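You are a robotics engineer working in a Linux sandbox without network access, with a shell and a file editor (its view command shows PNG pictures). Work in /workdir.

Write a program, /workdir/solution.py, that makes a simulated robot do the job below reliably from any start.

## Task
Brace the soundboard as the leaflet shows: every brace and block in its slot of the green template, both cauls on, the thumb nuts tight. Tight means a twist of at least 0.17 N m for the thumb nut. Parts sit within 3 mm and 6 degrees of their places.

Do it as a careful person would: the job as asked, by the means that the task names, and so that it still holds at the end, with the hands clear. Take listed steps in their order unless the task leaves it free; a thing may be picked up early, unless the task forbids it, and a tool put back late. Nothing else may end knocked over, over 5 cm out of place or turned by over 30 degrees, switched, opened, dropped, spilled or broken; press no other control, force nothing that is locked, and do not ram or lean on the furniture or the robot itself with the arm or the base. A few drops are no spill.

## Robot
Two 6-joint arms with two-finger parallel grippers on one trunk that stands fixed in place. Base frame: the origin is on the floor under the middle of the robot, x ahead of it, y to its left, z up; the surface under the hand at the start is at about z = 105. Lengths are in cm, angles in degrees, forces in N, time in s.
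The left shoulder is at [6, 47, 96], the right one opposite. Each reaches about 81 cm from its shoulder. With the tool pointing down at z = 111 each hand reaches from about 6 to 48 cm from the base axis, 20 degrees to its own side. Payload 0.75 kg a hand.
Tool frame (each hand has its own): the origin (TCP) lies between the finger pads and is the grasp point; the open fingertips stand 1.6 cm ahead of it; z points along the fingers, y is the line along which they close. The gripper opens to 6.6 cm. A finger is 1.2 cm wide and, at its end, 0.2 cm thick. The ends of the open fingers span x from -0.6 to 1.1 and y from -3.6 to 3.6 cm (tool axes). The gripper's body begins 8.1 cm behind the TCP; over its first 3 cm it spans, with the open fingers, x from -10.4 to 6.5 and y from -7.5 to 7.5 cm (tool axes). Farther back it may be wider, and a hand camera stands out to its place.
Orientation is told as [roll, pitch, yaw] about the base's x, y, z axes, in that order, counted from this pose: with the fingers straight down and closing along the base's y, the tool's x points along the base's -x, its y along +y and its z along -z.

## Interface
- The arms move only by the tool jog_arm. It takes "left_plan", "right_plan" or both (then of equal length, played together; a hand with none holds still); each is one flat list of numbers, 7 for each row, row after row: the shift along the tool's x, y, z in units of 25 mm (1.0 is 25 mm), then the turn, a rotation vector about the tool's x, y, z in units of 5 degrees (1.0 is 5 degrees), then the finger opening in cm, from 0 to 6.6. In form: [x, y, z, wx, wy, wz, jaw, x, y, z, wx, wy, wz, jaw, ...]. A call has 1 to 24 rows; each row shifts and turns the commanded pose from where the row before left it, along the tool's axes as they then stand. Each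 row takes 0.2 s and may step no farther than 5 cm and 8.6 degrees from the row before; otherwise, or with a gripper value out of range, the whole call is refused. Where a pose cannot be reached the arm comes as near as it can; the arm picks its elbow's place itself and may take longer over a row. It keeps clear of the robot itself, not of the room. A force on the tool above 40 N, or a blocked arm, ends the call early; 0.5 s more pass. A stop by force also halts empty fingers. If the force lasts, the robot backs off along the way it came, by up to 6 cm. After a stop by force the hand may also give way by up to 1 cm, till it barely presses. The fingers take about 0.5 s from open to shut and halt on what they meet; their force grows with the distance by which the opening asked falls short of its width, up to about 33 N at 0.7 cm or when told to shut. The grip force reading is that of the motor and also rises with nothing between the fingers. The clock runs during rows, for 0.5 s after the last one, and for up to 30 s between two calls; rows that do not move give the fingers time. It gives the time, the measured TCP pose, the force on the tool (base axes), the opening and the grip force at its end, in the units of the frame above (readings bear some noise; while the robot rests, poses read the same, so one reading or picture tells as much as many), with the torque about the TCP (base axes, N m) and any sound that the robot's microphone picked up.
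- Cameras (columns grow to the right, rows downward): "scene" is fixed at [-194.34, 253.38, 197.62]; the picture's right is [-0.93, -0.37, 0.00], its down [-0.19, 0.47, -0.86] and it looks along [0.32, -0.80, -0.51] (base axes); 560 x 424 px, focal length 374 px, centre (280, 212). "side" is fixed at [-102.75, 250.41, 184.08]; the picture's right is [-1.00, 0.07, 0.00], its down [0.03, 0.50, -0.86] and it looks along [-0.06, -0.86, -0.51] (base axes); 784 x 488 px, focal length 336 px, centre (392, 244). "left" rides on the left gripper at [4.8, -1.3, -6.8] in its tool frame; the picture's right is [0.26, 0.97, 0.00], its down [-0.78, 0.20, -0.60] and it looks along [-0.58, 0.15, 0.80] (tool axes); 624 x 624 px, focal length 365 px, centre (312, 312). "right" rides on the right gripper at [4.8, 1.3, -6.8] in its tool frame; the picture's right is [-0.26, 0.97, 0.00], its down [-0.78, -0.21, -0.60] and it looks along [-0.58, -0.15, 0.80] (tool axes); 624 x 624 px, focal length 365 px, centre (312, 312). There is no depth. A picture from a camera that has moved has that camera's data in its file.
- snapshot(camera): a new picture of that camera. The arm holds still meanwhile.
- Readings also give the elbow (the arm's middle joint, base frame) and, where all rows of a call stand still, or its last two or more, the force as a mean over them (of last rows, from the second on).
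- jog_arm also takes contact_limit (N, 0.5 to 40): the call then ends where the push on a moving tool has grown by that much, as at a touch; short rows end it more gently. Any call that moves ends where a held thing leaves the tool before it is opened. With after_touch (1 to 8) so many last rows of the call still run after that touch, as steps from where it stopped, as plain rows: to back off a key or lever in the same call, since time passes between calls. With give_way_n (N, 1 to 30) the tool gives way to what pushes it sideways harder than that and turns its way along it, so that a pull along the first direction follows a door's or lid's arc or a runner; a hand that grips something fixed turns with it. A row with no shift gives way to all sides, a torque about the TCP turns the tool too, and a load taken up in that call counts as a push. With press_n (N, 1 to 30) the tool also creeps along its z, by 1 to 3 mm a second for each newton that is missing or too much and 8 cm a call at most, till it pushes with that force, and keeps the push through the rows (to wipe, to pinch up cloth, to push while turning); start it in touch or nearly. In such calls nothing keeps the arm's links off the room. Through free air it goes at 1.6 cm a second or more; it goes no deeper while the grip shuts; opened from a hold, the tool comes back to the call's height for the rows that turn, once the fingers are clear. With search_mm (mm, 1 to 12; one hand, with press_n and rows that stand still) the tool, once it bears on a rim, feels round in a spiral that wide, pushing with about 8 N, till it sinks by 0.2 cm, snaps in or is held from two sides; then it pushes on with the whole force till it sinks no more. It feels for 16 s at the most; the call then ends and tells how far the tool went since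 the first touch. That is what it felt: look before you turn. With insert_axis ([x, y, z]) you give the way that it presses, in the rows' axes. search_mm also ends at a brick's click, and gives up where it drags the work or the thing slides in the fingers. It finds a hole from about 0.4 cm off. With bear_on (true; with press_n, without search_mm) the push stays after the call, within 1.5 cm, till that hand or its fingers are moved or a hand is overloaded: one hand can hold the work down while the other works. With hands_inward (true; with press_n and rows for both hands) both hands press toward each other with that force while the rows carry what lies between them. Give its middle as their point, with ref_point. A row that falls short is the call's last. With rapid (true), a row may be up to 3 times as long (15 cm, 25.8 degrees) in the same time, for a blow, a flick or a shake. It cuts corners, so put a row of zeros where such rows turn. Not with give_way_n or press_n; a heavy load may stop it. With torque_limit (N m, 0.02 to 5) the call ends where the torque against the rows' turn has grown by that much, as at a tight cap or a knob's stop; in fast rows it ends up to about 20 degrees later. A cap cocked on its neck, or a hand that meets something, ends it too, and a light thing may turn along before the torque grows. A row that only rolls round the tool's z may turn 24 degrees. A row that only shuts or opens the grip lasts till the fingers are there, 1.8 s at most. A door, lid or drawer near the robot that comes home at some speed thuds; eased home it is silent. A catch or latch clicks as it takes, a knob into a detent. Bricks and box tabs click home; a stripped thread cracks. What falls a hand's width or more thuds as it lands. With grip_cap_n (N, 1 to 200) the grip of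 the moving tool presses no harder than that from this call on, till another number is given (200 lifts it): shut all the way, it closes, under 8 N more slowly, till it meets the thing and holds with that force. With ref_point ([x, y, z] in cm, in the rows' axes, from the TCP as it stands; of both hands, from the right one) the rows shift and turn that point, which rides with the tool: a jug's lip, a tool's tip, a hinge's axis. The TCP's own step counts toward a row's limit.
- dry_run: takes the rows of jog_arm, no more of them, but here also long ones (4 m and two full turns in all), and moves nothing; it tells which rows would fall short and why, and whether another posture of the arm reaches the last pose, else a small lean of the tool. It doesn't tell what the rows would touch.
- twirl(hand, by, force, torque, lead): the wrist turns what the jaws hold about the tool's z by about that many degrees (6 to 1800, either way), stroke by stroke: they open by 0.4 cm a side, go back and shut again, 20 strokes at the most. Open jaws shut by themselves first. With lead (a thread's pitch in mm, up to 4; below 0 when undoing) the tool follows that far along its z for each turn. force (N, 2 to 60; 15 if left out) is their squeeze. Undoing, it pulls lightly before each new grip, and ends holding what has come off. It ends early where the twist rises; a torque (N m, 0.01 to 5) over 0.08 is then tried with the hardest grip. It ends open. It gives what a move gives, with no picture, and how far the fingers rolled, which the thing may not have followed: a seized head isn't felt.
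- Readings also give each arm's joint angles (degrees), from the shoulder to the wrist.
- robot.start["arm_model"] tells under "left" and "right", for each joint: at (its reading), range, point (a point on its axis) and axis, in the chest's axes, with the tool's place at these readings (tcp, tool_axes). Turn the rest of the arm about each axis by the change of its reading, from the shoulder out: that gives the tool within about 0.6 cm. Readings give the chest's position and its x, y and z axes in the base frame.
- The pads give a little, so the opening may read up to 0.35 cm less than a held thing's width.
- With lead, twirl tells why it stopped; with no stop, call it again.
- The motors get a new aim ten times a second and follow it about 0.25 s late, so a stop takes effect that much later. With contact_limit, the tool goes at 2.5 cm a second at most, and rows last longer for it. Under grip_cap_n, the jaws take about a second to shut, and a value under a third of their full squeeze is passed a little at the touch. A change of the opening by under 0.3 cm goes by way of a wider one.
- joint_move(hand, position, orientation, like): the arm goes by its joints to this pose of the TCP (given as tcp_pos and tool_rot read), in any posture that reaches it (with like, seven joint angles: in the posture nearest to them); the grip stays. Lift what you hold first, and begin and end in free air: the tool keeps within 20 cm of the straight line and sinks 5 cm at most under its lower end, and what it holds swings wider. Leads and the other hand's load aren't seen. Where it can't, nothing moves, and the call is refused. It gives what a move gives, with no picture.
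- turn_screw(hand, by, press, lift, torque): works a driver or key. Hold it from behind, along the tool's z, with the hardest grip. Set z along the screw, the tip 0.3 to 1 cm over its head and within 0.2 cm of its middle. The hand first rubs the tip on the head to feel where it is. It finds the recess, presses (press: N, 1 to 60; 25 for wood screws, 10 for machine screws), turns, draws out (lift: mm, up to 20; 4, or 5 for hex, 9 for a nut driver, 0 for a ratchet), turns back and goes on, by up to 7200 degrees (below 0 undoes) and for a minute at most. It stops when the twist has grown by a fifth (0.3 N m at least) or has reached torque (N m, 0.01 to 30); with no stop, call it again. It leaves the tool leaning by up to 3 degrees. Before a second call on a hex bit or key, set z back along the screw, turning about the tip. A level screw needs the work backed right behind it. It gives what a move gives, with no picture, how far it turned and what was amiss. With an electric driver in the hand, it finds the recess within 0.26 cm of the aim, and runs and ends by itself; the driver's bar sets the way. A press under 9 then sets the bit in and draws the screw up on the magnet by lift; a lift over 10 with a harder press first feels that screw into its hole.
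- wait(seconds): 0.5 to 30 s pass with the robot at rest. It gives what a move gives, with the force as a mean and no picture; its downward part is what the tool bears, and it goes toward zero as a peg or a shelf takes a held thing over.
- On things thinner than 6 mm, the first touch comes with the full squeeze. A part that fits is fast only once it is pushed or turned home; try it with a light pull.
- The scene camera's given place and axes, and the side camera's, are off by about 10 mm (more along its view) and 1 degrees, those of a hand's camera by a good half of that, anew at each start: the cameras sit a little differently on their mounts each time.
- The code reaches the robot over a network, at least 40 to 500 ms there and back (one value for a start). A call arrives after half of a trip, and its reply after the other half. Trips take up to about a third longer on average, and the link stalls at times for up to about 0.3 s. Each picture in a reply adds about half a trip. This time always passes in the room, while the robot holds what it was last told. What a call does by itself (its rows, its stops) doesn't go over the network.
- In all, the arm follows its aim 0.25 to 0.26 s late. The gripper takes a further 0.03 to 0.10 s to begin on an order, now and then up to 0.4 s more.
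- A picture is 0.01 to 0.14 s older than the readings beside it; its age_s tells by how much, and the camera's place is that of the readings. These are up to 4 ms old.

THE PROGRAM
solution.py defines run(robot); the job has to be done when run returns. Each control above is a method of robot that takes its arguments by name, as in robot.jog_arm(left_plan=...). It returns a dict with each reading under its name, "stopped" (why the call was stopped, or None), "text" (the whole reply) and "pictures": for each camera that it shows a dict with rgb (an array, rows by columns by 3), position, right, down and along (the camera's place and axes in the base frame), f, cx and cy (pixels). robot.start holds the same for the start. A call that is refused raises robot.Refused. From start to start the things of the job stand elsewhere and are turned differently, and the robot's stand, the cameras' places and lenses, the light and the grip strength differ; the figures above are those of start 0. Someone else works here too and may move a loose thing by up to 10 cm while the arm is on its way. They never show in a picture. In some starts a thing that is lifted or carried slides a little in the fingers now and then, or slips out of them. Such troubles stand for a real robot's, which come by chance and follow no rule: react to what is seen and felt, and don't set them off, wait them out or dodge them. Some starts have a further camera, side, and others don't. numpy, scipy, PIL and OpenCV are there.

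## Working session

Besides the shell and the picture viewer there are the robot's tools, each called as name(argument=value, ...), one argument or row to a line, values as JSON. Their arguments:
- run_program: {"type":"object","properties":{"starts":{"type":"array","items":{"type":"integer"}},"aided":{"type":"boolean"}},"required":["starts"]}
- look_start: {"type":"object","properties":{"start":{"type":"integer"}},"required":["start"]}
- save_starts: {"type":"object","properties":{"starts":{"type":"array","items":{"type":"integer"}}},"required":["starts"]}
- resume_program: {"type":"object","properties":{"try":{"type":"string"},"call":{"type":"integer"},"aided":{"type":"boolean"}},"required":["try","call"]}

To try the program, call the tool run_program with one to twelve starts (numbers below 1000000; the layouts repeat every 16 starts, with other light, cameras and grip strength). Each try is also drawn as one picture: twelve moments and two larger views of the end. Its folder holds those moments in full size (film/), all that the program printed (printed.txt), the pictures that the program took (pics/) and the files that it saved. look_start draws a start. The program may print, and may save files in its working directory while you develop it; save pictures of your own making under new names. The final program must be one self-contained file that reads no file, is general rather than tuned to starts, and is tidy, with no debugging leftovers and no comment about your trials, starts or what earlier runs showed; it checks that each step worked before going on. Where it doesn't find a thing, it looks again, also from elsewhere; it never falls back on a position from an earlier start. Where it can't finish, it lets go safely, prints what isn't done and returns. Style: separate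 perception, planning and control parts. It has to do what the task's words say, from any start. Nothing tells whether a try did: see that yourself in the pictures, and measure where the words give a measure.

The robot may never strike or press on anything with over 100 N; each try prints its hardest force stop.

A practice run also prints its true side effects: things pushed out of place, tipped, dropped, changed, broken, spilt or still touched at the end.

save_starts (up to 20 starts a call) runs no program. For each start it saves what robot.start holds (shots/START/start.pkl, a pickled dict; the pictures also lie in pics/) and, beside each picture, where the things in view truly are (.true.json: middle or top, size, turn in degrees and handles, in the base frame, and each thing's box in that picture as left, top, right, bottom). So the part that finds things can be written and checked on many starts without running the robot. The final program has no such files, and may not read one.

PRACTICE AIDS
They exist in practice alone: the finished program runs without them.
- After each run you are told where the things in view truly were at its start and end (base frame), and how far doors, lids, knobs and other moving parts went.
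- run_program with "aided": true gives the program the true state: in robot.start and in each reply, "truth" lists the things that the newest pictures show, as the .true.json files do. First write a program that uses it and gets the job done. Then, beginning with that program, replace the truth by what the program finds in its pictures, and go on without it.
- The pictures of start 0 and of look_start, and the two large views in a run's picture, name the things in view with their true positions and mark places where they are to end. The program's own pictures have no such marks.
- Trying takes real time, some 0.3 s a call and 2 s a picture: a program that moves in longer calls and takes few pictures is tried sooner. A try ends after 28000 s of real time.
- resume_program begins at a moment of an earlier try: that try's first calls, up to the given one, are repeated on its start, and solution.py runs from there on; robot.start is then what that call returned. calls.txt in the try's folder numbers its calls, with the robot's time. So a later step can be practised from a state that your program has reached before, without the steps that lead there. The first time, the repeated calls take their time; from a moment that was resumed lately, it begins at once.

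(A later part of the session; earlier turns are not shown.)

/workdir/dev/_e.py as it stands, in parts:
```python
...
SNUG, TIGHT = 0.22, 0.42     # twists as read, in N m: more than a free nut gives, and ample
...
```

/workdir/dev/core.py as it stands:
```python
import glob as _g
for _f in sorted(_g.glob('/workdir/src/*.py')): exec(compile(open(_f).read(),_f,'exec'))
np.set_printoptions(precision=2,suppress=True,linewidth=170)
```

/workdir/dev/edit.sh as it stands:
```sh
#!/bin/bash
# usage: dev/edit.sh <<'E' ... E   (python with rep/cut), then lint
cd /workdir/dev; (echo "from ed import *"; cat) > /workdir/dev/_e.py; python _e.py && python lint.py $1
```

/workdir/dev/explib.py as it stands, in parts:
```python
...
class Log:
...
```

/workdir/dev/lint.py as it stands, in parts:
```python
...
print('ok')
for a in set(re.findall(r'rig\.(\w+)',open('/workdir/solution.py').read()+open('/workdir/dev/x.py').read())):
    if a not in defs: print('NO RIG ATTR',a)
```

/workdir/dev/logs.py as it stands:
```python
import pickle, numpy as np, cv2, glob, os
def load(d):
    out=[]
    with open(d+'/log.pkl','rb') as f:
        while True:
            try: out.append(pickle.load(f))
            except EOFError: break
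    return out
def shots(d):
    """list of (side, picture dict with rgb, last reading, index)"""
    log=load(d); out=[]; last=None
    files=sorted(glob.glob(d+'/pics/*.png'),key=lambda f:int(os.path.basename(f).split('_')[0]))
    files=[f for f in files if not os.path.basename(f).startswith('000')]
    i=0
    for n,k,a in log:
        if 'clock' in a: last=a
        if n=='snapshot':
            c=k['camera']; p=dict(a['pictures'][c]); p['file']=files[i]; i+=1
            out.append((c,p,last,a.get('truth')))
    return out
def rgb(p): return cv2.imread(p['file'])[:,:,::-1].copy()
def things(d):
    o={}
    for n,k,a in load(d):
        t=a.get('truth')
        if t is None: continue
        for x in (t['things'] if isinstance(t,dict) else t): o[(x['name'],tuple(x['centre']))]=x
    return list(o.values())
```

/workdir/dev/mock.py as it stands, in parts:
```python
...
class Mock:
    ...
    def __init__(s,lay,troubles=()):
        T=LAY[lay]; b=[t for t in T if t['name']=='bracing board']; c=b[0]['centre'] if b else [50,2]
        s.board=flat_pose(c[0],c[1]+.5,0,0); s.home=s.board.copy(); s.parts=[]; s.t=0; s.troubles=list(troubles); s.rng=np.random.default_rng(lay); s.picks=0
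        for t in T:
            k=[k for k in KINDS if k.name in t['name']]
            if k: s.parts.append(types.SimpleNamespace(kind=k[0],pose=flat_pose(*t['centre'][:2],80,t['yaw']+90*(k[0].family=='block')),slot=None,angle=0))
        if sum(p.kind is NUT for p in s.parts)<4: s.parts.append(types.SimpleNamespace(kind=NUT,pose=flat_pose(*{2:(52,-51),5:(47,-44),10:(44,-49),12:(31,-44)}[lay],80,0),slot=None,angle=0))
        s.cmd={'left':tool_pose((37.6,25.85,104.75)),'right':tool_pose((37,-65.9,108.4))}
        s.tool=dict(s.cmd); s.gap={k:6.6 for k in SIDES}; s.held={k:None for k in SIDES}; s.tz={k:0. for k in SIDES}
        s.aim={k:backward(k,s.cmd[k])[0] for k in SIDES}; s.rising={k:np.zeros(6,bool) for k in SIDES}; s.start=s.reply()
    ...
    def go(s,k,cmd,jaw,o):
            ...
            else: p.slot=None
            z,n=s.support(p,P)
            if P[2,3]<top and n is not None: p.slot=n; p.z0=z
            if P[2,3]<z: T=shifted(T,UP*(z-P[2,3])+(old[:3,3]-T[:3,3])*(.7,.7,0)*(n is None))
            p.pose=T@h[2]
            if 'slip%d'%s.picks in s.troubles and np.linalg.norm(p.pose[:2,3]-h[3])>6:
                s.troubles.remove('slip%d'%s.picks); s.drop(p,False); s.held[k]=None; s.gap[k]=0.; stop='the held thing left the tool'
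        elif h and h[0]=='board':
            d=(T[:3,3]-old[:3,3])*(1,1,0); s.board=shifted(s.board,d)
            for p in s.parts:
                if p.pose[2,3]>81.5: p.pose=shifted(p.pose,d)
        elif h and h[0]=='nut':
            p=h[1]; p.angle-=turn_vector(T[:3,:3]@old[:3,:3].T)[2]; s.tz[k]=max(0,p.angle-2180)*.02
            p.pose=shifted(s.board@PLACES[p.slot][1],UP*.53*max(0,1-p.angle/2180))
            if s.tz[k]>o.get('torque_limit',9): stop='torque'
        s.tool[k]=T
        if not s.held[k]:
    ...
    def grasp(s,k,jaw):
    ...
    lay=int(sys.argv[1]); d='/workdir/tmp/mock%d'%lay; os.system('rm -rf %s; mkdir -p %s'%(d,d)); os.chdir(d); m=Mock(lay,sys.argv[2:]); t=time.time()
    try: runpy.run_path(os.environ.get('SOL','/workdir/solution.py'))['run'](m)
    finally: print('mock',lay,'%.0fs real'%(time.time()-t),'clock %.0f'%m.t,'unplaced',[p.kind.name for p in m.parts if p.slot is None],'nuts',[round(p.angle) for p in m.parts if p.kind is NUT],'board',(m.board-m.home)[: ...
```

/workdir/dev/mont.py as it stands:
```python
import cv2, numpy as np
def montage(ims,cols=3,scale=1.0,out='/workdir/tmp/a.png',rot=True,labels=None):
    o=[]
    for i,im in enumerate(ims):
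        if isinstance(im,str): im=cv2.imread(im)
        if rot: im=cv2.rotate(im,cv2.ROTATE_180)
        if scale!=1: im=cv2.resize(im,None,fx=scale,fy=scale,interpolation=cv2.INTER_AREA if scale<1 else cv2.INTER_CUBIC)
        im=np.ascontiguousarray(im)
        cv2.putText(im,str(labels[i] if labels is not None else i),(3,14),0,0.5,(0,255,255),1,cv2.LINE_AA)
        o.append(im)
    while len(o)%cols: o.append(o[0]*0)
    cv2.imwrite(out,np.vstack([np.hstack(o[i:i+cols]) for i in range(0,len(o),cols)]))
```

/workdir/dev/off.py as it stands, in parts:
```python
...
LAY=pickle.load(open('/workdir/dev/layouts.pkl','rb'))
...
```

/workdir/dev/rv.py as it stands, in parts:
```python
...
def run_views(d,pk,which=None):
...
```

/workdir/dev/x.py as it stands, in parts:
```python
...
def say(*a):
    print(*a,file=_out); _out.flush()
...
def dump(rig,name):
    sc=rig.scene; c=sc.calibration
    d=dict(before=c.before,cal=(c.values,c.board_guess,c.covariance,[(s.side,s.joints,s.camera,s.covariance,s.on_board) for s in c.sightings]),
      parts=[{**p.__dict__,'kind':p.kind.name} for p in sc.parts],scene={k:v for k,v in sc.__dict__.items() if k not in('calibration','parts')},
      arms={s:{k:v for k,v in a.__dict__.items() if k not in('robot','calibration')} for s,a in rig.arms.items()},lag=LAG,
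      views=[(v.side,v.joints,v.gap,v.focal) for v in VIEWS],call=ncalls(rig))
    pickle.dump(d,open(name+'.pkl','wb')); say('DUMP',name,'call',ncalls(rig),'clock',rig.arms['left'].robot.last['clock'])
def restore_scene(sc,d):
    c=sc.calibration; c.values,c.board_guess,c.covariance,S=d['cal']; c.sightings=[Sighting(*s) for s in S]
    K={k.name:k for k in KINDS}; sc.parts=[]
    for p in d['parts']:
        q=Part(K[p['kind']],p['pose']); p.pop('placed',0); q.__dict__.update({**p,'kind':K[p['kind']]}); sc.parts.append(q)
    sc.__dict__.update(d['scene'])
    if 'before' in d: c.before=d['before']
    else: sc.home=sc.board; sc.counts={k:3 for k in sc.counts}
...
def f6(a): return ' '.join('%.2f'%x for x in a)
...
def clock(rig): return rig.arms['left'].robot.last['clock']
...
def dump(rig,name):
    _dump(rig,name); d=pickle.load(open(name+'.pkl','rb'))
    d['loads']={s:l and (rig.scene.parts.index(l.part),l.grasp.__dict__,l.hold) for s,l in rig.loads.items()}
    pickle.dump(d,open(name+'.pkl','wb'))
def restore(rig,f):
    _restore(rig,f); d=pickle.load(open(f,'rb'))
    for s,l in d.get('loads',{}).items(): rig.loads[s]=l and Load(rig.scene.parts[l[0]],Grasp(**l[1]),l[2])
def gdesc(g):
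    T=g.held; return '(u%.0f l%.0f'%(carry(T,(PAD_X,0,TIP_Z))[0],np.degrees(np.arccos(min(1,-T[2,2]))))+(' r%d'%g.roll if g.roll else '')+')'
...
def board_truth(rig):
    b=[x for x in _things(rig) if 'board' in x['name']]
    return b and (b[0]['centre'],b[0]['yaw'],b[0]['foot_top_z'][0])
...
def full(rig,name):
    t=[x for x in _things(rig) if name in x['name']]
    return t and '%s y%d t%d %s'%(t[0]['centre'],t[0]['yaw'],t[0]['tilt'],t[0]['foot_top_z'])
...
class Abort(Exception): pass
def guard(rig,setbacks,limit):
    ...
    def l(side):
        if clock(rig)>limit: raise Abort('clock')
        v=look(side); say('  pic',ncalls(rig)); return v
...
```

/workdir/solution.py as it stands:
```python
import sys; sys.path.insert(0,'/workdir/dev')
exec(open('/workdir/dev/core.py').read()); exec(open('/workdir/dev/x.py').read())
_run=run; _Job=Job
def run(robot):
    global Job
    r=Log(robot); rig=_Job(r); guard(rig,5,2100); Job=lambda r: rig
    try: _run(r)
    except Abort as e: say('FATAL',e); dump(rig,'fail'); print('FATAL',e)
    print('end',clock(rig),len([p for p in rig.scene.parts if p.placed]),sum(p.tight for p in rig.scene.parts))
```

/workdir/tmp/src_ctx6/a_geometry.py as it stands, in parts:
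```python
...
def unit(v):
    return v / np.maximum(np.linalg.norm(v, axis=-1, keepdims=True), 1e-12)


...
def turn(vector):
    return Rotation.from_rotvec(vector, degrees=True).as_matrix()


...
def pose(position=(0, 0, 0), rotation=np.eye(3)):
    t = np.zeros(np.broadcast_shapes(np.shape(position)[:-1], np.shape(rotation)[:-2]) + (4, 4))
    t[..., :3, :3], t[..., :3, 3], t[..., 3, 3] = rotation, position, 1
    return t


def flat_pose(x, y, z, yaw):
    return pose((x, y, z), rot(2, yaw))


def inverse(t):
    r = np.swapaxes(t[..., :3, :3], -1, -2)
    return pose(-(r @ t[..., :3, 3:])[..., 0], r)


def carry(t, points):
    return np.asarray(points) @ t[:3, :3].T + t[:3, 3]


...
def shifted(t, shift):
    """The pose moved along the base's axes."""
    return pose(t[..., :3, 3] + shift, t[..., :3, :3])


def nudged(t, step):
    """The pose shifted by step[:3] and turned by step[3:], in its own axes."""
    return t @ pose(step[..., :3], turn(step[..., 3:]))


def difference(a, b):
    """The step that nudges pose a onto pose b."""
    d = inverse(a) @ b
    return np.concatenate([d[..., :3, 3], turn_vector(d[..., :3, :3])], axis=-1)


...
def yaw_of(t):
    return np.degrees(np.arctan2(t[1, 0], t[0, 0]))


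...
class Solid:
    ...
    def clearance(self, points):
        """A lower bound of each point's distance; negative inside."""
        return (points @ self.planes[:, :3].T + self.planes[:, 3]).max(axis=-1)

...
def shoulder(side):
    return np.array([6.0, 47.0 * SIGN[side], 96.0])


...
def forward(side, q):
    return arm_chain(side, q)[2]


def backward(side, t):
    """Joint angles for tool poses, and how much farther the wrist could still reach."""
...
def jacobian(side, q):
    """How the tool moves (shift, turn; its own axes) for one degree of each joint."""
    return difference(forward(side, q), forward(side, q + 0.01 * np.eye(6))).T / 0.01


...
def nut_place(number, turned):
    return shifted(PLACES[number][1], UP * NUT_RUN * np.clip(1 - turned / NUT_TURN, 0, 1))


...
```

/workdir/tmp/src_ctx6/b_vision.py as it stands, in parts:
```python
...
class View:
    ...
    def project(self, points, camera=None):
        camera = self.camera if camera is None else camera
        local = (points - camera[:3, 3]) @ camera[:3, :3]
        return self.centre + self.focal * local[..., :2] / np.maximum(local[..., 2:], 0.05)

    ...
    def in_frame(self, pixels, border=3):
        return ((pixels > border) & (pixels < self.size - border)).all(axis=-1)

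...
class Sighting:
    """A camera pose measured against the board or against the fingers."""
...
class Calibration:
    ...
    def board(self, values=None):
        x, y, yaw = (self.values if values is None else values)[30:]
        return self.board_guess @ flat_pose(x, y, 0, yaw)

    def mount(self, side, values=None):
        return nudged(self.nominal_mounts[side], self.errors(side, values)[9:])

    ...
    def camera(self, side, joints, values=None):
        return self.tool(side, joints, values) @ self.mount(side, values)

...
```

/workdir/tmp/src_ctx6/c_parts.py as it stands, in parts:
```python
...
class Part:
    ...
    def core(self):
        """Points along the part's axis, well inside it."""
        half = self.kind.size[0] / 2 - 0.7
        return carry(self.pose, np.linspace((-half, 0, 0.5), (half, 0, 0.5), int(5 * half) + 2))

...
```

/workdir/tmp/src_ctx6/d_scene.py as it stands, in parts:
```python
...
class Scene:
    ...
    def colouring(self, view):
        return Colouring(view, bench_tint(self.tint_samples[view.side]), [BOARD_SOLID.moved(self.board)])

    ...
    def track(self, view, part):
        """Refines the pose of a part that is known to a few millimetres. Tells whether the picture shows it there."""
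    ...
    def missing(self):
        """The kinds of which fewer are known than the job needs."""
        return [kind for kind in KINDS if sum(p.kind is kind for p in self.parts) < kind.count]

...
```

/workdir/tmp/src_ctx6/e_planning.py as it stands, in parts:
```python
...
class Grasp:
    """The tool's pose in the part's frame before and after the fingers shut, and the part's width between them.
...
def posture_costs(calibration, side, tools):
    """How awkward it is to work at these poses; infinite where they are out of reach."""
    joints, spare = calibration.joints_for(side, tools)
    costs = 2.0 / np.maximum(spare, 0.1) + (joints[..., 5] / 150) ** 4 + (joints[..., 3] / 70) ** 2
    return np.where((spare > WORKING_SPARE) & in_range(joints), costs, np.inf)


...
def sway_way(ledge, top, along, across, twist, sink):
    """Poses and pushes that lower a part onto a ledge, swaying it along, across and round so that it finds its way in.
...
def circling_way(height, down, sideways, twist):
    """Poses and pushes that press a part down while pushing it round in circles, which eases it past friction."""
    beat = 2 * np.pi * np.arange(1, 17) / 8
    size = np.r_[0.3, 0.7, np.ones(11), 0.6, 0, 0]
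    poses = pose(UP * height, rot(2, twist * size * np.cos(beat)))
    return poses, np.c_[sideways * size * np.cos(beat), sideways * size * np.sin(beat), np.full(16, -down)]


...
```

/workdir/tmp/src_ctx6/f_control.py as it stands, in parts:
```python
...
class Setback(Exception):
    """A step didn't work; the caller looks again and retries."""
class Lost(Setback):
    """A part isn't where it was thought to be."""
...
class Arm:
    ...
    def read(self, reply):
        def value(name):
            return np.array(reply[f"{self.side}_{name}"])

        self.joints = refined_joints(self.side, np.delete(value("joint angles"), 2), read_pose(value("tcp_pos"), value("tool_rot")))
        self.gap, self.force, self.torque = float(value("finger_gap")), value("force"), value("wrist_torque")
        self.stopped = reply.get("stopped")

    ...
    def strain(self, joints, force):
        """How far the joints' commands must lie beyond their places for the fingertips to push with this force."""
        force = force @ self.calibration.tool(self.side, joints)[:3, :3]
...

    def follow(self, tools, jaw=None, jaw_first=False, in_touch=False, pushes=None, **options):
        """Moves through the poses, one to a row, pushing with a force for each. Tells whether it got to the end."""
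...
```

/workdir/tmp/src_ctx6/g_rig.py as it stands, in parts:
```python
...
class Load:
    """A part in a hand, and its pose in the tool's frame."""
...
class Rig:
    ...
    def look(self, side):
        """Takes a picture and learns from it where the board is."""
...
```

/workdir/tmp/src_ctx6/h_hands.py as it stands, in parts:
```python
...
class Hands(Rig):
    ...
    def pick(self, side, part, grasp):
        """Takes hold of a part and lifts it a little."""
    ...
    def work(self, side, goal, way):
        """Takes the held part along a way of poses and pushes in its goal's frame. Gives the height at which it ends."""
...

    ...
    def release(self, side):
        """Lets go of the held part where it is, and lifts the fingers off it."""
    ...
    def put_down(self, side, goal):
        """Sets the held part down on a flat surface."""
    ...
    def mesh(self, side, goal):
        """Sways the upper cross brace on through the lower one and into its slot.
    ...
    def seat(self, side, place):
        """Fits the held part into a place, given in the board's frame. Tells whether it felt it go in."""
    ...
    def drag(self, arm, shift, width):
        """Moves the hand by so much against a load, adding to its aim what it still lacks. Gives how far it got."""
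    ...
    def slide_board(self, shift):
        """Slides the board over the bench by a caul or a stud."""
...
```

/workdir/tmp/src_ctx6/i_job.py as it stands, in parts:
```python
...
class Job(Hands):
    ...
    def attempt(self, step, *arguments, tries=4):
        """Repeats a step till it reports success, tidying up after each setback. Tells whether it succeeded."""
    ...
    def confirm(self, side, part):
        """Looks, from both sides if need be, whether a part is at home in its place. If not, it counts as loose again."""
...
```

```bash
cd /workdir; dev/edit.sh u <<'E'
rep('b','''    Each arm has six joint offsets, a shift of its base and six errors of its camera's mount.
''','''    Each arm has six joint offsets, a shift of its base and six errors of its camera's mount.
    Then follow two angles by which the robot's stand tilts, and the board's place and turn.
''')
rep('b','''        self.values = np.zeros(33)
        self.covariance = np.diag(np.concatenate([self.SPREAD, self.SPREAD, [10, 10, 15]]) ** 2)
''','''        self.values = np.zeros(35)
        self.covariance = np.diag(np.concatenate([self.SPREAD, self.SPREAD, [0.25, 0.25], [10, 10, 15]]) ** 2)
''')
rep('b','np.r_[np.zeros(30), shift','np.r_[np.zeros(32), shift')
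rep('b','np.r_[self.values[:30], step','np.r_[self.values[:32], step')
rep('b','else values)[30:]','else values)[32:]')
rep('b','''    def tool(self, side, joints, values=None):
        errors = self.errors(side, values)
        return shifted(forward(side, joints + errors[:6]), errors[6:9])
''','''    def stand(self, values=None):
        about_x, about_y = (self.values if values is None else values)[30:32]
        return pose(CHEST, rot(0, about_x) @ rot(1, about_y)) @ pose(-CHEST)

    def tool(self, side, joints, values=None):
        errors = self.errors(side, values)
        return self.stand(values) @ shifted(forward(side, joints + errors[:6]), errors[6:9])
''')
rep('b','backward(side, shifted(tool, -errors[6:9]))','backward(side, shifted(inverse(self.stand()) @ tool, -errors[6:9]))')
rep('b','np.eye(33)','np.eye(35)')
rep('a','''TOOL_DOWN = np.diag''','''CHEST = np.array([0.0, 0.0, 96.0])
TOOL_DOWN = np.diag''')
rep('e','0.3 if kind is CAUL else 0.55','0.4 if kind is CAUL else 0.68')

# along position from slanted views
rep('c','''def search_part(''','''def believed_step(kind, guess, fit, view):
    """The step from a guess to a fit. Along the part it is cut down where an error of height would look the same."""
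    step = difference(guess, fit.pose)
    ends = np.array([(s * kind.size[0] / 2, 0, kind.profile[0][1]) for s in (1, -1)])
    sight = (ends - carry(inverse(guess), view.camera[:3, 3]))[view.in_frame(view.project(carry(guess, ends)))]
    slope = np.abs(sight[:, 0] / sight[:, 2]).min(initial=9) * (kind is not NUT)
    step[0] /= 1 + (slope / 1.1) ** 2 + (fit.errors[0] / 0.07) ** 2
    return step


def search_part(''')
rep('d','''        step = difference(part.pose, fit.pose)
        step[0] /= 1 + (fit.errors[0] / 0.05) ** 2
        part.pose = nudged(part.pose, step)
''','''        part.pose = nudged(part.pose, believed_step(kind, part.pose, fit, view))
''')
rep('h','''        spread[in_pads[0]] = 0.12
''','''        spread[in_pads[0]], spread[2] = 0.12, 0.02 if load.felt else 0.1
''')
rep('h','''            load.hold = inverse(view.tool) @ fit.pose
''','''            load.hold = nudged(load.hold, believed_step(kind, guess, fit, view))
''')
rep('g','''    """A part in a hand, and its pose in the tool's frame."""
    part: Part
    grasp: Grasp
    hold: np.ndarray
''','''    """A part in a hand, and its pose in the tool's frame."""
    part: Part
    grasp: Grasp
    hold: np.ndarray
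    refuge: np.ndarray      # a pose at which this hand can set it down again
    felt: bool = False      # whether a touch has shown how far it stands out of the fingers
''')
rep('h','''        if abs(error) < 0.4:
            load.hold = shifted(load.hold, -error * load.hold[:3, 2])
''','''        if abs(error) < 0.6:
            load.hold, load.felt = shifted(load.hold, -error * load.hold[:3, 2]), True
''')

# gripping without lifting, refuge
rep('h','''    def pick(self, side, part, grasp):
        """Takes hold of a part and lifts it a little."""
''','''    def grip(self, side, part, grasp, refuge):
        """Takes hold of a part."""
''')
rep('h','''Load(part, grasp, inverse(held))
        part.slot = None
        if not arm''','''Load(part, grasp, inverse(held), refuge)
        part.slot = None

    def lift(self, side):
        arm = self.arms[side]
        if not arm''')
rep('h','''        rests = np.concatenate([places(self.scene, relief, load.part.kind) for places in (places_on_bench, places_on_template)])
''','''        rests = np.concatenate([places(self.scene, relief, load.part.kind) for places in (places_on_bench, places_on_template)])
        rests = np.concatenate([rests, rests @ HALF_TURN])
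''')
rep('h','''        raise Setback(f"no room to set the {load.part.kind.name} down")
''','''        return self.put_down(side, load.refuge)
''')
cut('h','''        """Sways the upper cross brace on through''','''    def seat(''','''        """Works the upper cross brace on through the lower one and into its slot.

        It is not lifted again, as it would take the lower one along. Near the slot's rim it is pushed sideways, too.
        """
        offset, stalls = self.offset(side, goal), 0
        while offset[2] > 0.05 and stalls < (2 if offset[2] < 0.15 else 8):
            aim = goal @ pose(np.clip(-offset, -0.4, 0.4) * (1, 1, 0) * bool(stalls))
            say('   mesh', stalls, f6(offset))
            if offset[2] < 0.6 and stalls % 2:
                height = self.work(side, goal, circling_way(0, 2.0, 2.2 + 0.2 * stalls, 1.0))
            else:
                height = self.work(side, aim, sway_way(offset[2], 0.15, *MESHES[stalls % len(MESHES)], 0.1))
            stalls = 0 if height < offset[2] - 0.15 else stalls + 1
            offset = self.offset(side, goal)

''')
rep('h','MESHES = ((0.3, 0.3, 0.4), (0.4, 0.4, 1.0), (0.2, 0.2, 1.6), (0.55, 0.55, 0.8))','MESHES = ((0.3, 0.3, 0.4), (0.4, 0.4, 1.0), (0.2, 0.2, 1.6), (0.55, 0.55, 0.8), (0.4, 0.4, 1.0))')
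rep('h','PRESSES = ((3.5, 1.0, 0.5), (6, 1.8, 1.0), (8, 2.2, 1.5))','PRESSES = ((3.5, 1.0, 0.5), (1.8, 1.8, 1.0), (6, 1.8, 1.0), (8, 2.2, 1.5))')
rep('i','''        self.pick(first.side, part, first.grasp)
        if len(carries) > 1:''','''        self.grip(first.side, part, first.grasp, first.goal if len(carries) > 1 else part.pose)
        self.lift(first.side)
        if len(carries) > 1:''')
cut('i','''        self.release(first.side)
        part.slot''','''    def confirm(''','''        for again in (part.kind is UPPER_CROSS, part.kind is UPPER_CROSS, False):
            self.release(first.side)
            part.slot, part.turned = number, 0.0
            part.pose = self.scene.board @ (nut_place(number, 0) if part.kind is NUT else place)
            if self.confirm(first.side, part):
                return True
            if not again:
                return False
            self.grip(first.side, part, first.grasp, self.loads_refuge)
            self.mesh(first.side, self.scene.board @ place)

''')
E
```

```text
unused ['at', 'misfit', 'edges', 'edges', 'seen', 'misfit', 'circle', 'misfit', 'footprint', 'value']
ok
```

```bash
cd /workdir; dev/edit.sh <<'E'
cut('i','''        first = carries[0]
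''','''    def confirm(''','''        side, grasp, place = carries[0].side, carries[0].grasp, inverse(self.scene.board) @ carries[0].goal
        refuge = carries[0].goal if len(carries) > 1 else part.pose
        say(' carry', part.kind.name, f6(part.centre), '>'.join(c.side[0] + gdesc(c.grasp) for c in carries), 't', clock(self))
        self.use(side)
        shunned.append((side, grasp))
        self.grip(side, part, grasp, refuge)
        self.lift(side)
        if len(carries) > 1:
            self.put_down(side, refuge)
            shunned.clear()
            return False
        if not self.seat(side, place):
            raise Setback(f"the {part.kind.name} didn't go into its place")
        for _ in range(2 * (part.kind is UPPER_CROSS)):
            if self.leave(side, number, place):
                return True
            self.grip(side, part, grasp, refuge)
            self.mesh(side, self.scene.board @ place)
        return self.leave(side, number, place)

    def leave(self, side, number, place):
        """Lets go of the held part in its place. Tells whether it is seen to be at home there."""
        part = self.loads[side].part
        self.release(side)
        part.slot, part.turned = number, 0.0
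        part.pose = self.scene.board @ (nut_place(number, 0) if part.kind is NUT else place)
        return self.confirm(side, part)

''')
rep('h','''        if not self.scene.track(self.look(side), part):
            raise Lost(part)
''','''        if not self.scene.track(self.look(side), part) and part.on_bench:
            raise Lost(part)
''')
rep('h','''            raise Setback(f"the fingers missed the {part.kind.name}")
''','''            raise Setback(f"the fingers missed the {part.kind.name}") if part.on_bench else Lost(part)
''')
rep('g','''        if part not in self.scene.parts or not self.scene.track(view, part):
''','''        if part not in self.scene.parts or (not self.scene.track(view, part) and part.on_bench):
''')
cut('h','''    def drag(''','''    def slide_board(''','''    def drag(self, arm, shift, width):
        """Moves the gripped board by so much. Gives how far it got.

        The arm is stiff along its reach but weak across it, so it rocks the board in and out while it pushes across.
        """
        start, way, moved = arm.tool, unit(shift), np.zeros(3)
        outward = unit((start[:3, 3] - shoulder(arm.side)) * (1, 1, 0))
        across = np.cross(UP, outward)
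        joints = arm.joints
        give = np.linalg.norm((jacobian(arm.side, joints) @ arm.strain(joints, across))[:3])
        for beat in range(8 + int(3 * np.linalg.norm(shift))):
            say('   drag', f6(shift - moved), arm.gap, arm.force, board_truth(self) or full(self, 'caul'))
            if np.linalg.norm(shift - moved) < 0.7 or abs(arm.gap - width) > 0.4:
                break
            lack = way * min(moved @ way + 2, np.linalg.norm(shift)) - moved
            rock = (-0.6, 1.8)[beat % 2] * (abs((shift - moved) @ across) > 0.5)
            step = lack @ outward + rock
            push = BOARD_DRAG * np.clip(step / 0.5, -1, 1) * outward + np.clip(5 * lack @ across, -LONGEST_LEAD, LONGEST_LEAD) / give * across
            tools = shifted(start, moved + np.linspace(0, step, 4)[:, None] * outward)
            went = arm.follow(tools, in_touch=True, pushes=[push] * len(tools))
            moved = (arm.tool[:3, 3] - start[:3, 3]) * (1, 1, 0)
            if not went:
                break
        return moved

''')
rep('h','''SNUG, TIGHT''','''BOARD_DRAG, LONGEST_LEAD = 10.0, 6.0     # about the force that slides the board, and how far a command may lead the hand
SNUG, TIGHT''')
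rep('e','''        lever = np.cross(tools[:, :3, 3] - scene.board[:3, 3], unit(shift))[:, 2]
        costs = sum(posture_costs(scene.calibration, side, shifted(tools, share * shift)) for share in (0, 1.05))
        costs += np.abs(lever) / 2 + [g.cost for g in grasps]
''','''        lever = np.cross(tools[:, :3, 3] - scene.board[:3, 3], unit(shift))[:, 2]
        rock = 1.5 * unit((tools[:, :3, 3] - shoulder(side)) * (1, 1, 0))
        costs = sum(posture_costs(scene.calibration, side, shifted(tools, share * shift + rock)) for share in (0, 1.05))
        costs += np.abs(lever - righting) / 2 + [g.cost for g in grasps]
''')
rep('e','''    options = []
    for (handle''','''    askew = np.radians(yaw_of(inverse(scene.home) @ scene.board))
    righting = -askew * (FOOT_X ** 2 + FOOT_Y ** 2) / max(np.linalg.norm(shift), 8)
    options = []
    for (handle''')
rep('e','''that best slide the board so."""''','''that best slide the board so.

    A board that has turned is pushed off its middle, which turns it back.
    """''')
E
python - <<'E'
s=open('/workdir/dev/mock.py').read()
s=s.replace('''            d=(T[:3,3]-old[:3,3])*(1,1,0); s.board''','''            q0=backward(k,old)[0]; J=old[:3,:3]@jacobian(k,q0)[:3]*57.3/100; C=J@np.diag(1/np.degrees(STIFFNESS))@J.T*100; e=T[:3,3]-old[:3,3]; d=np.zeros(3)
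            if np.linalg.norm(e)>8.3: stop='blocked'
            for _ in range(3000):
                F=np.linalg.solve(C,e-d)
                if np.hypot(*F[:2])<s.mu*(15-F[2]): break
                d+=.004*unit(F*(1,1,0))
            T=shifted(old,d); s.board''').replace("s.picks=0\n","s.picks=0; s.mu=.8\n",1)
open('/workdir/dev/mock.py','w').write(s)
s=open('/workdir/solution.py').read().replace('guard(rig,5,2100)','guard(rig,6,3000)'); open('/workdir/solution.py','w').write(s)
s=open('/workdir/dev/x.py').read()
s=s.replace("c.sightings=[Sighting(*s) for s in S]\n","c.sightings=[Sighting(*s) for s in S]\n    if len(c.values)==33:\n        def pad(v,C):\n            C=np.insert(np.insert(C,[30,30],0,0),[30,30],0,1); C[30,30]=C[31,31]=.0625; return np.insert(v,[30,30],0),C\n        c.values,c.covariance=pad(c.values,c.covariance); d['before']=pad(*d['before'])\n")
s=s.replace("l.grasp.__dict__,l.hold)","l.grasp.__dict__,l.hold,l.refuge)").replace("Grasp(**l[1]),l[2])","Grasp(**l[1]),l[2],l[-1])")
open('/workdir/dev/x.py','w').write(s)
E
python dev/lint.py; (timeout 560 python dev/mock.py 7 2>&1 | tail -5) & (timeout 560 python dev/mock.py 3 2>&1 | tail -5); wait; grep -E "drag|SETBACK|STOP" tmp/mock7/notes.txt | cut -c1-120 | head -70
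```

```text
ok
ok
The soundboard is braced.
end 1766.2 19 4
mock 7 232s real clock 1766 unplaced [] nuts [2202, 2200, 2197, 2201] board [-2.5 -0.1] []
The soundboard is braced.
end 1737.8 19 4
mock 3 262s real clock 1738 unplaced [] nuts [2201, 2198, 2201, 2200] board [-3.  -0.2] []
   drag -5.60 0.00 0.00 1.48 [0 0 0] ([55.0, 2.5, 0.0], 0, 80)
   drag -3.85 -1.13 0.00 1.48 [0 0 0] ([53.3, 3.6, 0.0], 0, 80)
   drag -4.12 0.12 0.00 1.48 [0 0 0] ([53.5, 2.4, 0.0], 0, 80)
   drag -2.28 -1.09 0.00 1.48 [0 0 0] ([51.7, 3.6, 0.0], 0, 80)
   drag -2.55 0.15 0.00 1.48 [0 0 0] ([51.9, 2.4, 0.0], 0, 80)
   drag -0.66 -1.08 0.00 1.48 [0 0 0] ([50.1, 3.6, 0.0], 0, 80)
   drag -1.20 0.93 0.00 1.48 [0 0 0] ([50.6, 1.6, 0.0], 0, 80)
   drag -0.23 -0.10 0.00 1.48 [0 0 0] ([49.6, 2.6, 0.0], 0, 80)
STOP left torque
STOP right torque
   drag 0.00 9.00 0.00 2.08 [0 0 0] ([49.6, 2.6, 0.0], 0, 80)
   drag 1.01 6.90 0.00 2.08 [0 0 0] ([48.6, 4.7, 0.0], 0, 80)
   drag 0.42 7.17 0.00 2.08 [0 0 0] ([49.2, 4.4, 0.0], 0, 80)
   drag 1.29 5.31 0.00 2.08 [0 0 0] ([48.3, 6.3, 0.0], 0, 80)
   drag 0.49 5.69 0.00 2.08 [0 0 0] ([49.1, 5.9, 0.0], 0, 80)
   drag 1.35 3.87 0.00 2.08 [0 0 0] ([48.3, 7.7, 0.0], 0, 80)
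   drag 0.49 4.28 0.00 2.08 [0 0 0] ([49.1, 7.3, 0.0], 0, 80)
   drag 1.36 2.45 0.00 2.08 [0 0 0] ([48.3, 9.1, 0.0], 0, 80)
   drag 0.47 2.87 0.00 2.08 [0 0 0] ([49.2, 8.7, 0.0], 0, 80)
   drag 1.37 1.03 0.00 2.08 [0 0 0] ([48.3, 10.6, 0.0], 0, 80)
   drag -0.18 1.80 0.00 2.08 [0 0 0] ([49.8, 9.8, 0.0], 0, 80)
   drag 0.93 -0.23 0.00 2.08 [0 0 0] ([48.7, 11.8, 0.0], 0, 80)
   drag -0.85 1.15 0.00 2.08 [0 0 0] ([50.5, 10.4, 0.0], 0, 80)
   drag 0.07 0.15 0.00 2.08 [0 0 0] ([49.6, 11.4, 0.0], 0, 80)
STOP left torque
   drag -0.00 -9.00 0.00 2.08 [0 0 0] ([49.6, 11.4, 0.0], 0, 80)
   drag -0.13 -8.58 0.00 2.08 [0 0 0] ([49.7, 11.0, 0.0], 0, 80)
   drag -1.38 -6.09 0.00 2.08 [0 0 0] ([50.9, 8.5, 0.0], 0, 80)
   drag -0.60 -6.18 0.00 2.08 [0 0 0] ([50.2, 8.6, 0.0], 0, 80)
   drag -1.63 -3.99 0.00 2.08 [0 0 0] ([51.2, 6.4, 0.0], 0, 80)
   drag 0.46 -4.42 0.00 2.08 [0 0 0] ([49.1, 6.9, 0.0], 0, 80)
   drag -0.98 -1.55 0.00 2.08 [0 0 0] ([50.5, 4.0, 0.0], 0, 80)
   drag 0.42 -1.77 0.00 2.08 [0 0 0] ([49.1, 4.2, 0.0], 0, 80)
   drag -1.02 0.85 0.00 2.08 [0 0 0] ([50.6, 1.6, 0.0], 0, 80)
   drag -0.10 0.02 0.00 2.08 [0 0 0] ([49.7, 2.4, 0.0], 0, 80)
STOP right torque
   drag 2.93 0.08 0.00 2.08 [0 0 0] ([49.7, 2.4, 0.0], 0, 80)
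   drag 2.70 0.18 0.00 2.08 [0 0 0] ([49.9, 2.3, 0.0], 0, 80)
   drag 0.29 1.52 0.00 2.08 [0 0 0] ([52.3, 1.0, 0.0], 0, 80)
   drag 0.96 -0.30 0.00 2.08 [0 0 0] ([51.6, 2.8, 0.0], 0, 80)
   drag -0.87 1.26 0.00 2.08 [0 0 0] ([53.5, 1.3, 0.0], 0, 80)
   drag 0.04 0.15 0.00 2.08 [0 0 0] ([52.5, 2.4, 0.0], 0, 80)
```

```bash
cd /workdir; dev/edit.sh <<'E'
rep('h','''            rock = (-0.6, 1.8)[beat % 2] * (abs((shift - moved) @ across) > 0.5)
            step = lack @ outward + rock
''','''            rock = (-0.6, 2.0)[beat % 2] * (abs((shift - moved) @ across) > 0.5)
            step = max(lack @ outward + rock, (min(shift[0], 0) - 0.3 - moved[0]) / outward[0])
''')
E
cp solution.py dev/sol_full.py
cat > solution.py <<'E'
import sys; sys.path.insert(0,'/workdir/dev')
exec(open('/workdir/dev/core.py').read()); exec(open('/workdir/dev/x.py').read())
def run(robot):
    r=Log(robot); rig=Job(r); guard(rig,3,900)
    try:
        rig.attempt(rig.take_stock); dump(rig,'survey'); rig.attempt(rig.draw_board); dump(rig,'drawn')
        say('DRAWN',f6(difference(rig.scene.home,rig.scene.board)),[k.name for k in rig.scene.missing()])
    except Abort as e: say('FATAL',e); dump(rig,'fail'); print('FATAL',e)
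E
python dev/lint.py
```

```text
ok
ok
```

run_program(
  starts=[17,20,42,43],
  aided=true,
)

```text
start 17: the program ran to its end; ended at 139 s after 84 calls; force stops 0; side effects: br x under on the floor; picture: runs/031_start17/film.png
truly, at the start (base frame, cm): lower cross brace middle [45.7, 27.1, 80.8], turned 87.0 degrees; upper cross brace middle [73.7, 35.7, 80.8], turned -6.0 degrees; long tone bar middle [79.4, 56.4, 80.6], turned -169.0 degrees; short tone bar middle [75.0, 43.7, 80.6], turned 21.0 degrees; shoulder bar middle [56.6, 45.1, 80.8], turned 10.0 degrees; short brace middle [57.6, 59.5, 80.6], turned 64.0 degrees; short brace middle [50.5, -46.9, 80.6], turned -62.0 degrees; finger brace middle [51.9, 49.4, 80.6], turned -4.0 degrees; neck block middle [62.5, -43.0, 83.0], turned 109.0 degrees; tail block middle [52.7, -34.9, 83.2], turned -85.0 degrees; walnut caul middle [65.6, -19.4, 80.7], turned 0.0 degrees; walnut caul middle [64.1, -24.8, 80.7], turned 4.0 degrees; thumb nut middle [75.7, -41.5, 80.7], turned 153.0 degrees; thumb nut middle [61.3, -36.7, 80.7], turned -109.0 degrees; thumb nut middle [79.4, -31.8, 80.7], turned -173.0 degrees; bracing board middle [65.0, 7.0, 83.3], turned -90.0 degrees
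truly, at the end (base frame, cm): lower cross brace middle [40.5, 54.5, 0.8], turned 167.0 degrees; upper cross brace middle [73.7, 35.7, 80.8], turned -6.0 degrees; long tone bar middle [79.4, 56.4, 80.6], turned -169.0 degrees; short tone bar middle [75.0, 43.7, 80.6], turned 21.0 degrees; shoulder bar middle [56.6, 45.1, 80.8], turned 10.0 degrees; short brace middle [50.5, -46.9, 80.6], turned -62.0 degrees; short brace middle [62.9, -29.5, 80.6], turned -16.0 degrees; neck block middle [62.5, -43.0, 83.0], turned 109.0 degrees; tail block middle [52.7, -34.9, 83.2], turned -85.0 degrees; walnut caul middle [65.6, -19.4, 80.7], turned 0.0 degrees; walnut caul middle [64.1, -24.8, 80.7], turned 4.0 degrees; thumb nut middle [75.7, -41.5, 80.7], turned 153.0 degrees; thumb nut middle [61.3, -36.7, 80.7], turned -109.0 degrees; thumb nut middle [57.1, -30.1, 80.7], turned -11.0 degrees; thumb nut middle [79.4, -31.8, 80.7], turned -173.0 degrees

start 20: the program ran to its end; ended at 117 s after 73 calls; force stops 0; side effects: none; picture: runs/031_start20/film.png
truly, at the start (base frame, cm): lower cross brace middle [48.2, 33.1, 80.8], turned 1.0 degrees; upper cross brace middle [52.3, 38.0, 80.8], turned 5.0 degrees; long tone bar middle [35.1, 52.2, 80.6], turned -85.0 degrees; short tone bar middle [46.8, 57.6, 80.6], turned 102.0 degrees; shoulder bar middle [43.5, 42.5, 80.8], turned 0.0 degrees; finger brace middle [78.9, 38.5, 80.6], turned -30.0 degrees; short brace middle [60.0, 54.6, 80.6], turned -66.0 degrees; short brace middle [63.0, -32.4, 80.6], turned 13.0 degrees; finger brace middle [41.3, 47.8, 80.6], turned -115.0 degrees; short brace middle [76.1, 53.2, 80.6], turned -94.0 degrees; neck block middle [43.3, -51.0, 83.0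], turned 82.0 degrees; tail block middle [77.8, -19.6, 83.2], turned 11.0 degrees; walnut caul middle [49.3, -19.6, 80.7], turned 3.0 degrees; walnut caul middle [52.8, -26.4, 80.7], turned -4.0 degrees; thumb nut middle [61.4, -45.9, 80.7], turned 85.0 degrees; bracing board middle [50.0, 7.0, 83.3], turned -90.0 degrees
truly, at the end (base frame, cm): lower cross brace middle [48.2, 33.1, 80.8], turned 1.0 degrees; upper cross brace middle [52.3, 38.0, 80.8], turned 5.0 degrees; long tone bar middle [35.1, 52.2, 80.6], turned -85.0 degrees; shoulder bar middle [43.5, 42.5, 80.8], turned 0.0 degrees; finger brace middle [78.9, 38.5, 80.6], turned -30.0 degrees; short brace middle [63.0, -32.4, 80.6], turned 13.0 degrees; short brace middle [76.1, 53.2, 80.6], turned -94.0 degrees; short brace middle [35.4, -45.9, 80.6], turned 18.0 degrees; neck block middle [43.3, -51.0, 83.0], turned 82.0 degrees; tail block middle [77.8, -19.6, 83.2], turned 11.0 degrees; walnut caul middle [49.3, -19.6, 80.7], turned 3.0 degrees; walnut caul middle [52.8, -26.4, 80.7], turned -4.0 degrees; thumb nut middle [48.7, -34.6, 80.7], turned -154.0 degrees; thumb nut middle [61.4, -45.9, 80.7], turned 85.0 degrees; thumb nut middle [37.8, -36.9, 80.7], turned 78.0 degrees; thumb nut middle [49.1, -44.9, 80.7], turned 126.0 degrees

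start 42: the program ran to its end; ended at 112 s after 54 calls; force stops 0; side effects: none; picture: runs/031_start42/film.png
truly, at the start (base frame, cm): lower cross brace middle [49.5, 27.6, 80.8], turned -3.0 degrees; upper cross brace middle [51.9, 34.1, 80.8], turned 2.0 degrees; long tone bar middle [47.9, 44.5, 80.6], turned -3.0 degrees; short tone bar middle [71.8, 43.8, 80.6], turned 95.0 degrees; shoulder bar middle [43.6, 37.6, 80.8], turned -1.0 degrees; finger brace middle [65.7, 45.2, 80.6], turned 40.0 degrees; short brace middle [30.7, 29.3, 80.6], turned 54.0 degrees; short brace middle [50.2, -40.2, 80.6], turned -176.0 degrees; finger brace middle [34.1, 45.2, 80.6], turned 1.0 degrees; short brace middle [66.4, 28.8, 80.6], turned -108.0 degrees; short brace middle [73.6, -30.0, 80.6], turned 80.0 degrees; neck block middle [41.5, -41.8, 83.0], turned -122.0 degrees; tail block middle [62.5, -43.3, 83.2], turned -138.0 degrees; walnut caul middle [50.0, -23.4, 80.7], turned -1.0 degrees; walnut caul middle [51.1, -31.4, 80.7], turned -2.0 degrees; thumb nut middle [31.6, -24.4, 80.7], turned -90.0 degrees
truly, at the end (base frame, cm): lower cross brace middle [49.5, 27.6, 80.8], turned -3.0 degrees; upper cross brace middle [51.9, 34.1, 80.8], turned 2.0 degrees; long tone bar middle [47.9, 44.5, 80.6], turned -3.0 degrees; shoulder bar middle [43.6, 37.6, 80.8], turned -1.0 degrees; short brace middle [50.2, -40.2, 80.6], turned -176.0 degrees; short brace middle [73.6, -30.0, 80.6], turned 80.0 degrees; neck block middle [41.5, -41.8, 83.0], turned -122.0 degrees; tail block middle [62.5, -43.3, 83.2], turned -138.0 degrees; walnut caul middle [50.0, -23.8, 80.7], turned 1.0 degrees; walnut caul middle [51.1, -31.4, 80.7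], turned -2.0 degrees; thumb nut middle [31.6, -24.4, 80.7], turned -91.0 degrees; thumb nut middle [56.4, -36.8, 80.7], turned -8.0 degrees; thumb nut middle [52.0, -48.0, 80.7], turned -3.0 degrees; thumb nut middle [44.0, -49.6, 80.7], turned 20.0 degrees; bracing board middle [44.5, 1.9, 83.3], turned -92.0 degrees

start 43: the program ran to its end; ended at 106 s after 55 calls; force stops 0; side effects: none; picture: runs/031_start43/film.png
truly, at the start (base frame, cm): lower cross brace middle [50.1, 24.6, 80.8], turned 0.0 degrees; upper cross brace middle [46.4, 51.4, 80.8], turned 18.0 degrees; long tone bar middle [41.2, 35.9, 80.6], turned 3.0 degrees; short tone bar middle [63.5, 34.2, 80.6], turned 75.0 degrees; shoulder bar middle [41.1, 31.0, 80.8], turned -11.0 degrees; finger brace middle [70.1, 22.1, 80.6], turned 176.0 degrees; short brace middle [54.1, 29.0, 80.6], turned -30.0 degrees; short brace middle [51.3, -52.0, 80.6], turned -61.0 degrees; finger brace middle [40.6, 42.2, 80.6], turned -99.0 degrees; neck block middle [37.8, -45.6, 83.0], turned -18.0 degrees; tail block middle [36.9, -56.6, 83.2], turned -23.0 degrees; walnut caul middle [53.1, -29.6, 80.7], turned -1.0 degrees; walnut caul middle [48.0, -34.7, 80.7], turned 0.0 degrees; thumb nut middle [45.2, -40.8, 80.7], turned -120.0 degrees; thumb nut middle [49.3, -59.7, 80.7], turned -110.0 degrees; thumb nut middle [66.6, -52.9, 80.7], turned 143.0 degrees
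truly, at the end (base frame, cm): lower cross brace middle [50.1, 24.6, 80.8], turned 0.0 degrees; upper cross brace middle [46.4, 51.4, 80.8], turned 18.0 degrees; long tone bar middle [41.2, 35.9, 80.6], turned 3.0 degrees; short tone bar middle [63.5, 34.2, 80.6], turned 75.0 degrees; shoulder bar middle [41.1, 31.0, 80.8], turned -11.0 degrees; finger brace middle [70.1, 22.1, 80.6], turned 176.0 degrees; short brace middle [54.1, 29.0, 80.6], turned -30.0 degrees; finger brace middle [40.6, 42.2, 80.6], turned -99.0 degrees; short brace middle [49.2, 42.3, 80.6], turned 103.0 degrees; neck block middle [37.8, -45.6, 83.0], turned -18.0 degrees; walnut caul middle [53.1, -29.6, 80.7], turned -1.0 degrees; walnut caul middle [48.0, -34.7, 80.7], turned 0.0 degrees; bracing board middle [45.5, -2.4, 83.3], turned -92.0 degrees
```

```bash
cd /workdir; for s in 17 20 42 43; do echo == $s; grep -E "drag|STOP|SHORT|SETBACK|DRAWN|closer|DUMP" runs/031_start$s/notes.txt | cut -c1-130; done; cat dev/t_tr.py; cd dev; python t_tr.py 031_start17 lower 0 90 | cut -c1-170
```

```text
== 17
closer ['lower cross brace'] 96.90 -20.30 80.00 6.784430183538441
closer ['lower cross brace'] 97.90 30.10 80.00 5.0
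closer ['lower cross brace'] 67.85 -44.55 80.00 5.0
closer ['lower cross brace'] 48.40 -21.60 80.00 5.0
DUMP survey call 57 clock 96.8
   drag -5.60 0.02 0.00 1.46 [2.5 2.2 4. ] ([65.0, 7.0, 83.3], -90.0, 80.0)
   drag -2.23 0.29 0.00 1.48 [16.8  6.1  0.7] ([62.5, 6.3, 83.3], -93.0, 80.0)
   drag -1.20 -2.71 0.00 1.47 [-13.8 -18.2  -0.7] ([62.2, 8.1, 83.3], -97.0, 80.0)
STOP right stopped in row 5 (right hand): the held thing left the tool; the commanded pose is now the measured one
   drag -2.65 -0.66 0.00 1.47 [ 5.2 -4.9  8.5] ([62.0, 7.6, 83.3], -96.0, 80.0)
   drag -0.36 -1.66 0.00 1.55 [24.  -9.4  0.5] ([60.0, 8.0, 83.3], -97.0, 80.0)
   drag -1.11 2.92 0.00 1.56 [-13.9  22.7   1.9] ([60.5, 5.1, 83.3], -91.0, 80.0)
   drag -0.01 -0.02 0.00 1.14 [-0.7 -7.9  3.5] ([60.0, 6.7, 83.3], -94.0, 80.0)
STOP left stopped in row 1 (left hand): the held thing left the tool; the commanded pose is now the measured one
DUMP drawn call 84 clock 139.3
DRAWN -4.94 -0.25 0.00 0.00 0.00 -4.19 ['lower cross brace']
== 20
closer ['finger brace'] 80.53 36.22 80.00 9.178970737565965
DUMP survey call 43 clock 71.5
   drag -5.60 -0.03 0.00 1.47 [-3.5  4.3  3.2] ([50.0, 7.0, 83.3], -90.0, 80.0)
   drag -2.86 -1.25 0.00 1.52 [18.7 -8.4  0.2] ([47.5, 7.5, 83.3], -92.0, 80.0)
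   drag -2.13 2.66 0.00 1.53 [-1.8 14.2 -4.4] ([46.5, 4.9, 83.3], -86.0, 80.0)
STOP left stopped in row 5 (left hand): the held thing left the tool; the commanded pose is now the measured one
   drag -1.58 1.84 0.00 1.48 [11.5  9.  -0.5] ([46.0, 5.2, 83.3], -87.0, 80.0)
   drag -0.34 2.31 0.00 1.48 [22.8  5.5 -0.4] ([45.3, 5.2, 83.3], -88.0, 80.0)
   drag -2.32 -0.72 0.00 1.51 [ -9.  -15.4  -0.6] ([46.2, 7.0, 83.3], -84.0, 80.0)
   drag 0.72 0.92 0.00 1.34 [21.1  9.3  0. ] ([44.4, 6.6, 83.3], -88.0, 80.0)
   drag -0.42 -0.15 0.00 1.28 [-15.6 -13.1  -0.3] ([45.2, 7.2, 83.3], -85.0, 80.0)
STOP right stopped in row 1 (right hand): the held thing left the tool; the commanded pose is now the measured one
DUMP drawn call 73 clock 117.2
DRAWN -4.66 0.34 0.00 0.00 0.00 5.19 []
== 42
DUMP survey call 41 clock 85.2
   drag -5.60 -0.02 0.00 1.44 [ 0.  -0.3  6.7] ([50.0, 2.0, 83.3], -90.0, 80.0)
   drag -3.29 -1.32 0.00 1.48 [ 18.9 -11.9  -0.5] ([47.8, 2.7, 83.3], -92.0, 80.0)
   drag -2.52 2.50 0.00 1.49 [-3.  16.2 -5.5] ([46.8, 0.2, 83.3], -87.0, 80.0)
   drag 0.72 -1.40 0.00 0.01 [ 3.6 -5.3 -1.9] ([44.5, 1.9, 83.3], -92.0, 80.0)
STOP left stopped in row 1 (left hand): the held thing left the tool; the commanded pose is now the measured one
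DUMP drawn call 54 clock 111.2
DRAWN -5.53 -0.13 0.00 0.00 0.00 -1.75 []
== 43
DUMP survey call 41 clock 79.5
   drag -5.15 -0.02 0.00 1.47 [3.  4.7 9.2] ([50.0, -3.0, 83.3], -90.0, 80.0)
   drag -2.51 1.06 0.00 1.55 [21.8 10.6 -1.3] ([47.3, -3.7, 83.3], -89.0, 80.0)
   drag -1.30 -2.88 0.00 1.51 [ -6.2 -18.3  -2.5] ([46.1, -1.3, 83.3], -94.0, 80.0)
STOP right stopped in row 5 (right hand): the held thing left the tool; the commanded pose is now the measured one
DUMP drawn call 55 clock 105.3
DRAWN -4.52 0.60 0.00 0.00 0.00 -2.05 []
import sys
from logs import *
L=load('../runs/'+sys.argv[1]); name=sys.argv[2]; a,b=int(sys.argv[3]),int(sys.argv[4]); last=None
for i in range(a,min(b,len(L))):
    n,k,r=L[i]
    t=[x for x in r.get('truth') or [] if name in x['name']]
    s=' '.join('%s y%d t%d %s'%(x['centre'],x['yaw'],x['tilt'],x['foot_top_z']) for x in t)
    if s!=last: print(i,n[:4],s)
    last=s
0 star [45.7, 27.1, 80.8] y87 t0 [80.0, 81.6]
76 jog_ [45.0, 27.2, 80.8] y83 t1 [80.0, 81.6]
77 jog_ [40.1, 54.6, 2.9] y167 t169 [-0.4, 6.3]
78 jog_ [40.5, 54.5, 0.8] y167 t180 [0.0, 1.6]
```

```bash
cd /workdir; python - <<'E'
import sys; sys.path.insert(0,'/workdir/dev')
from rv import *
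for s in range(16):
    T=LAY[s]; b=[t for t in T if t['name']=='bracing board']; c=b[0]['centre'] if b else [50,2]
    B=flat_pose(c[0],c[1]+.5,0,0); sw=box((-22.4,16.8),(-23,22),(70,90)).moved(B); o=[]
    for t in T:
        k=[k for k in KINDS if k.name in t['name']]
        if k:
            P=flat_pose(*t['centre'][:2],80,t['yaw']+90*(k[0].family=='block')); d=sw.clearance(carry(P,PART_SKIN[k[0]])).min()
            if d<2.2: o.append('%s %.1f'%(k[0].name,d))
    print(s,c[:2],o)
sc,V=run_views('runs/031_start17','survey')
print([(i,v.side[0]) for i,v in enumerate(V)])
ims=[]
for v in V[13:17]:
    c=sc.colouring(v); im=v.rgb[:,:,::-1].copy(); m=im.copy(); m[c.hidden]//=3; m[c.rest&~c.hidden]=(255,0,255); ims+= [im,m]
montage(ims,4,0.7)
E
```

```text
0 [50.0, 7.0] ['short brace 1.4', 'caul 1.7']
1 [65.0, 7.0] ['lower cross brace -3.5']
2 [50.0, -3.0] []
3 [50.0, -8.0] []
4 [50.0, 7.0] ['caul 2.1']
5 [50.0, 7.0] []
6 [55.0, 7.0] ['caul 2.1']
7 [55.0, 2.0] []
8 [50.0, 7.0] ['lower cross brace 1.8', 'caul 1.7']
9 [50.0, 7.0] []
10 [50, 2] ['lower cross brace 1.9', 'caul 1.5']
11 [50.0, -3.0] []
12 [50.0, -3.0] []
13 [50.0, 7.0] []
14 [50.0, 2.0] []
15 [50.0, -3.0] []
[(0, 'l'), (1, 'l'), (2, 'l'), (3, 'l'), (4, 'r'), (5, 'r'), (6, 'r'), (7, 'r'), (8, 'r'), (9, 'r'), (10, 'r'), (11, 'r'), (12, 'l'), (13, 'l'), (14, 'l'), (15, 'l'), (16, 'l'), (17, 'l'), (18, 'r'), (19, 'l'), (20, 'r'), (21, 'r'), (22, 'r'), (23, 'r'), (24, 'l'), (25, 'l')]
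```

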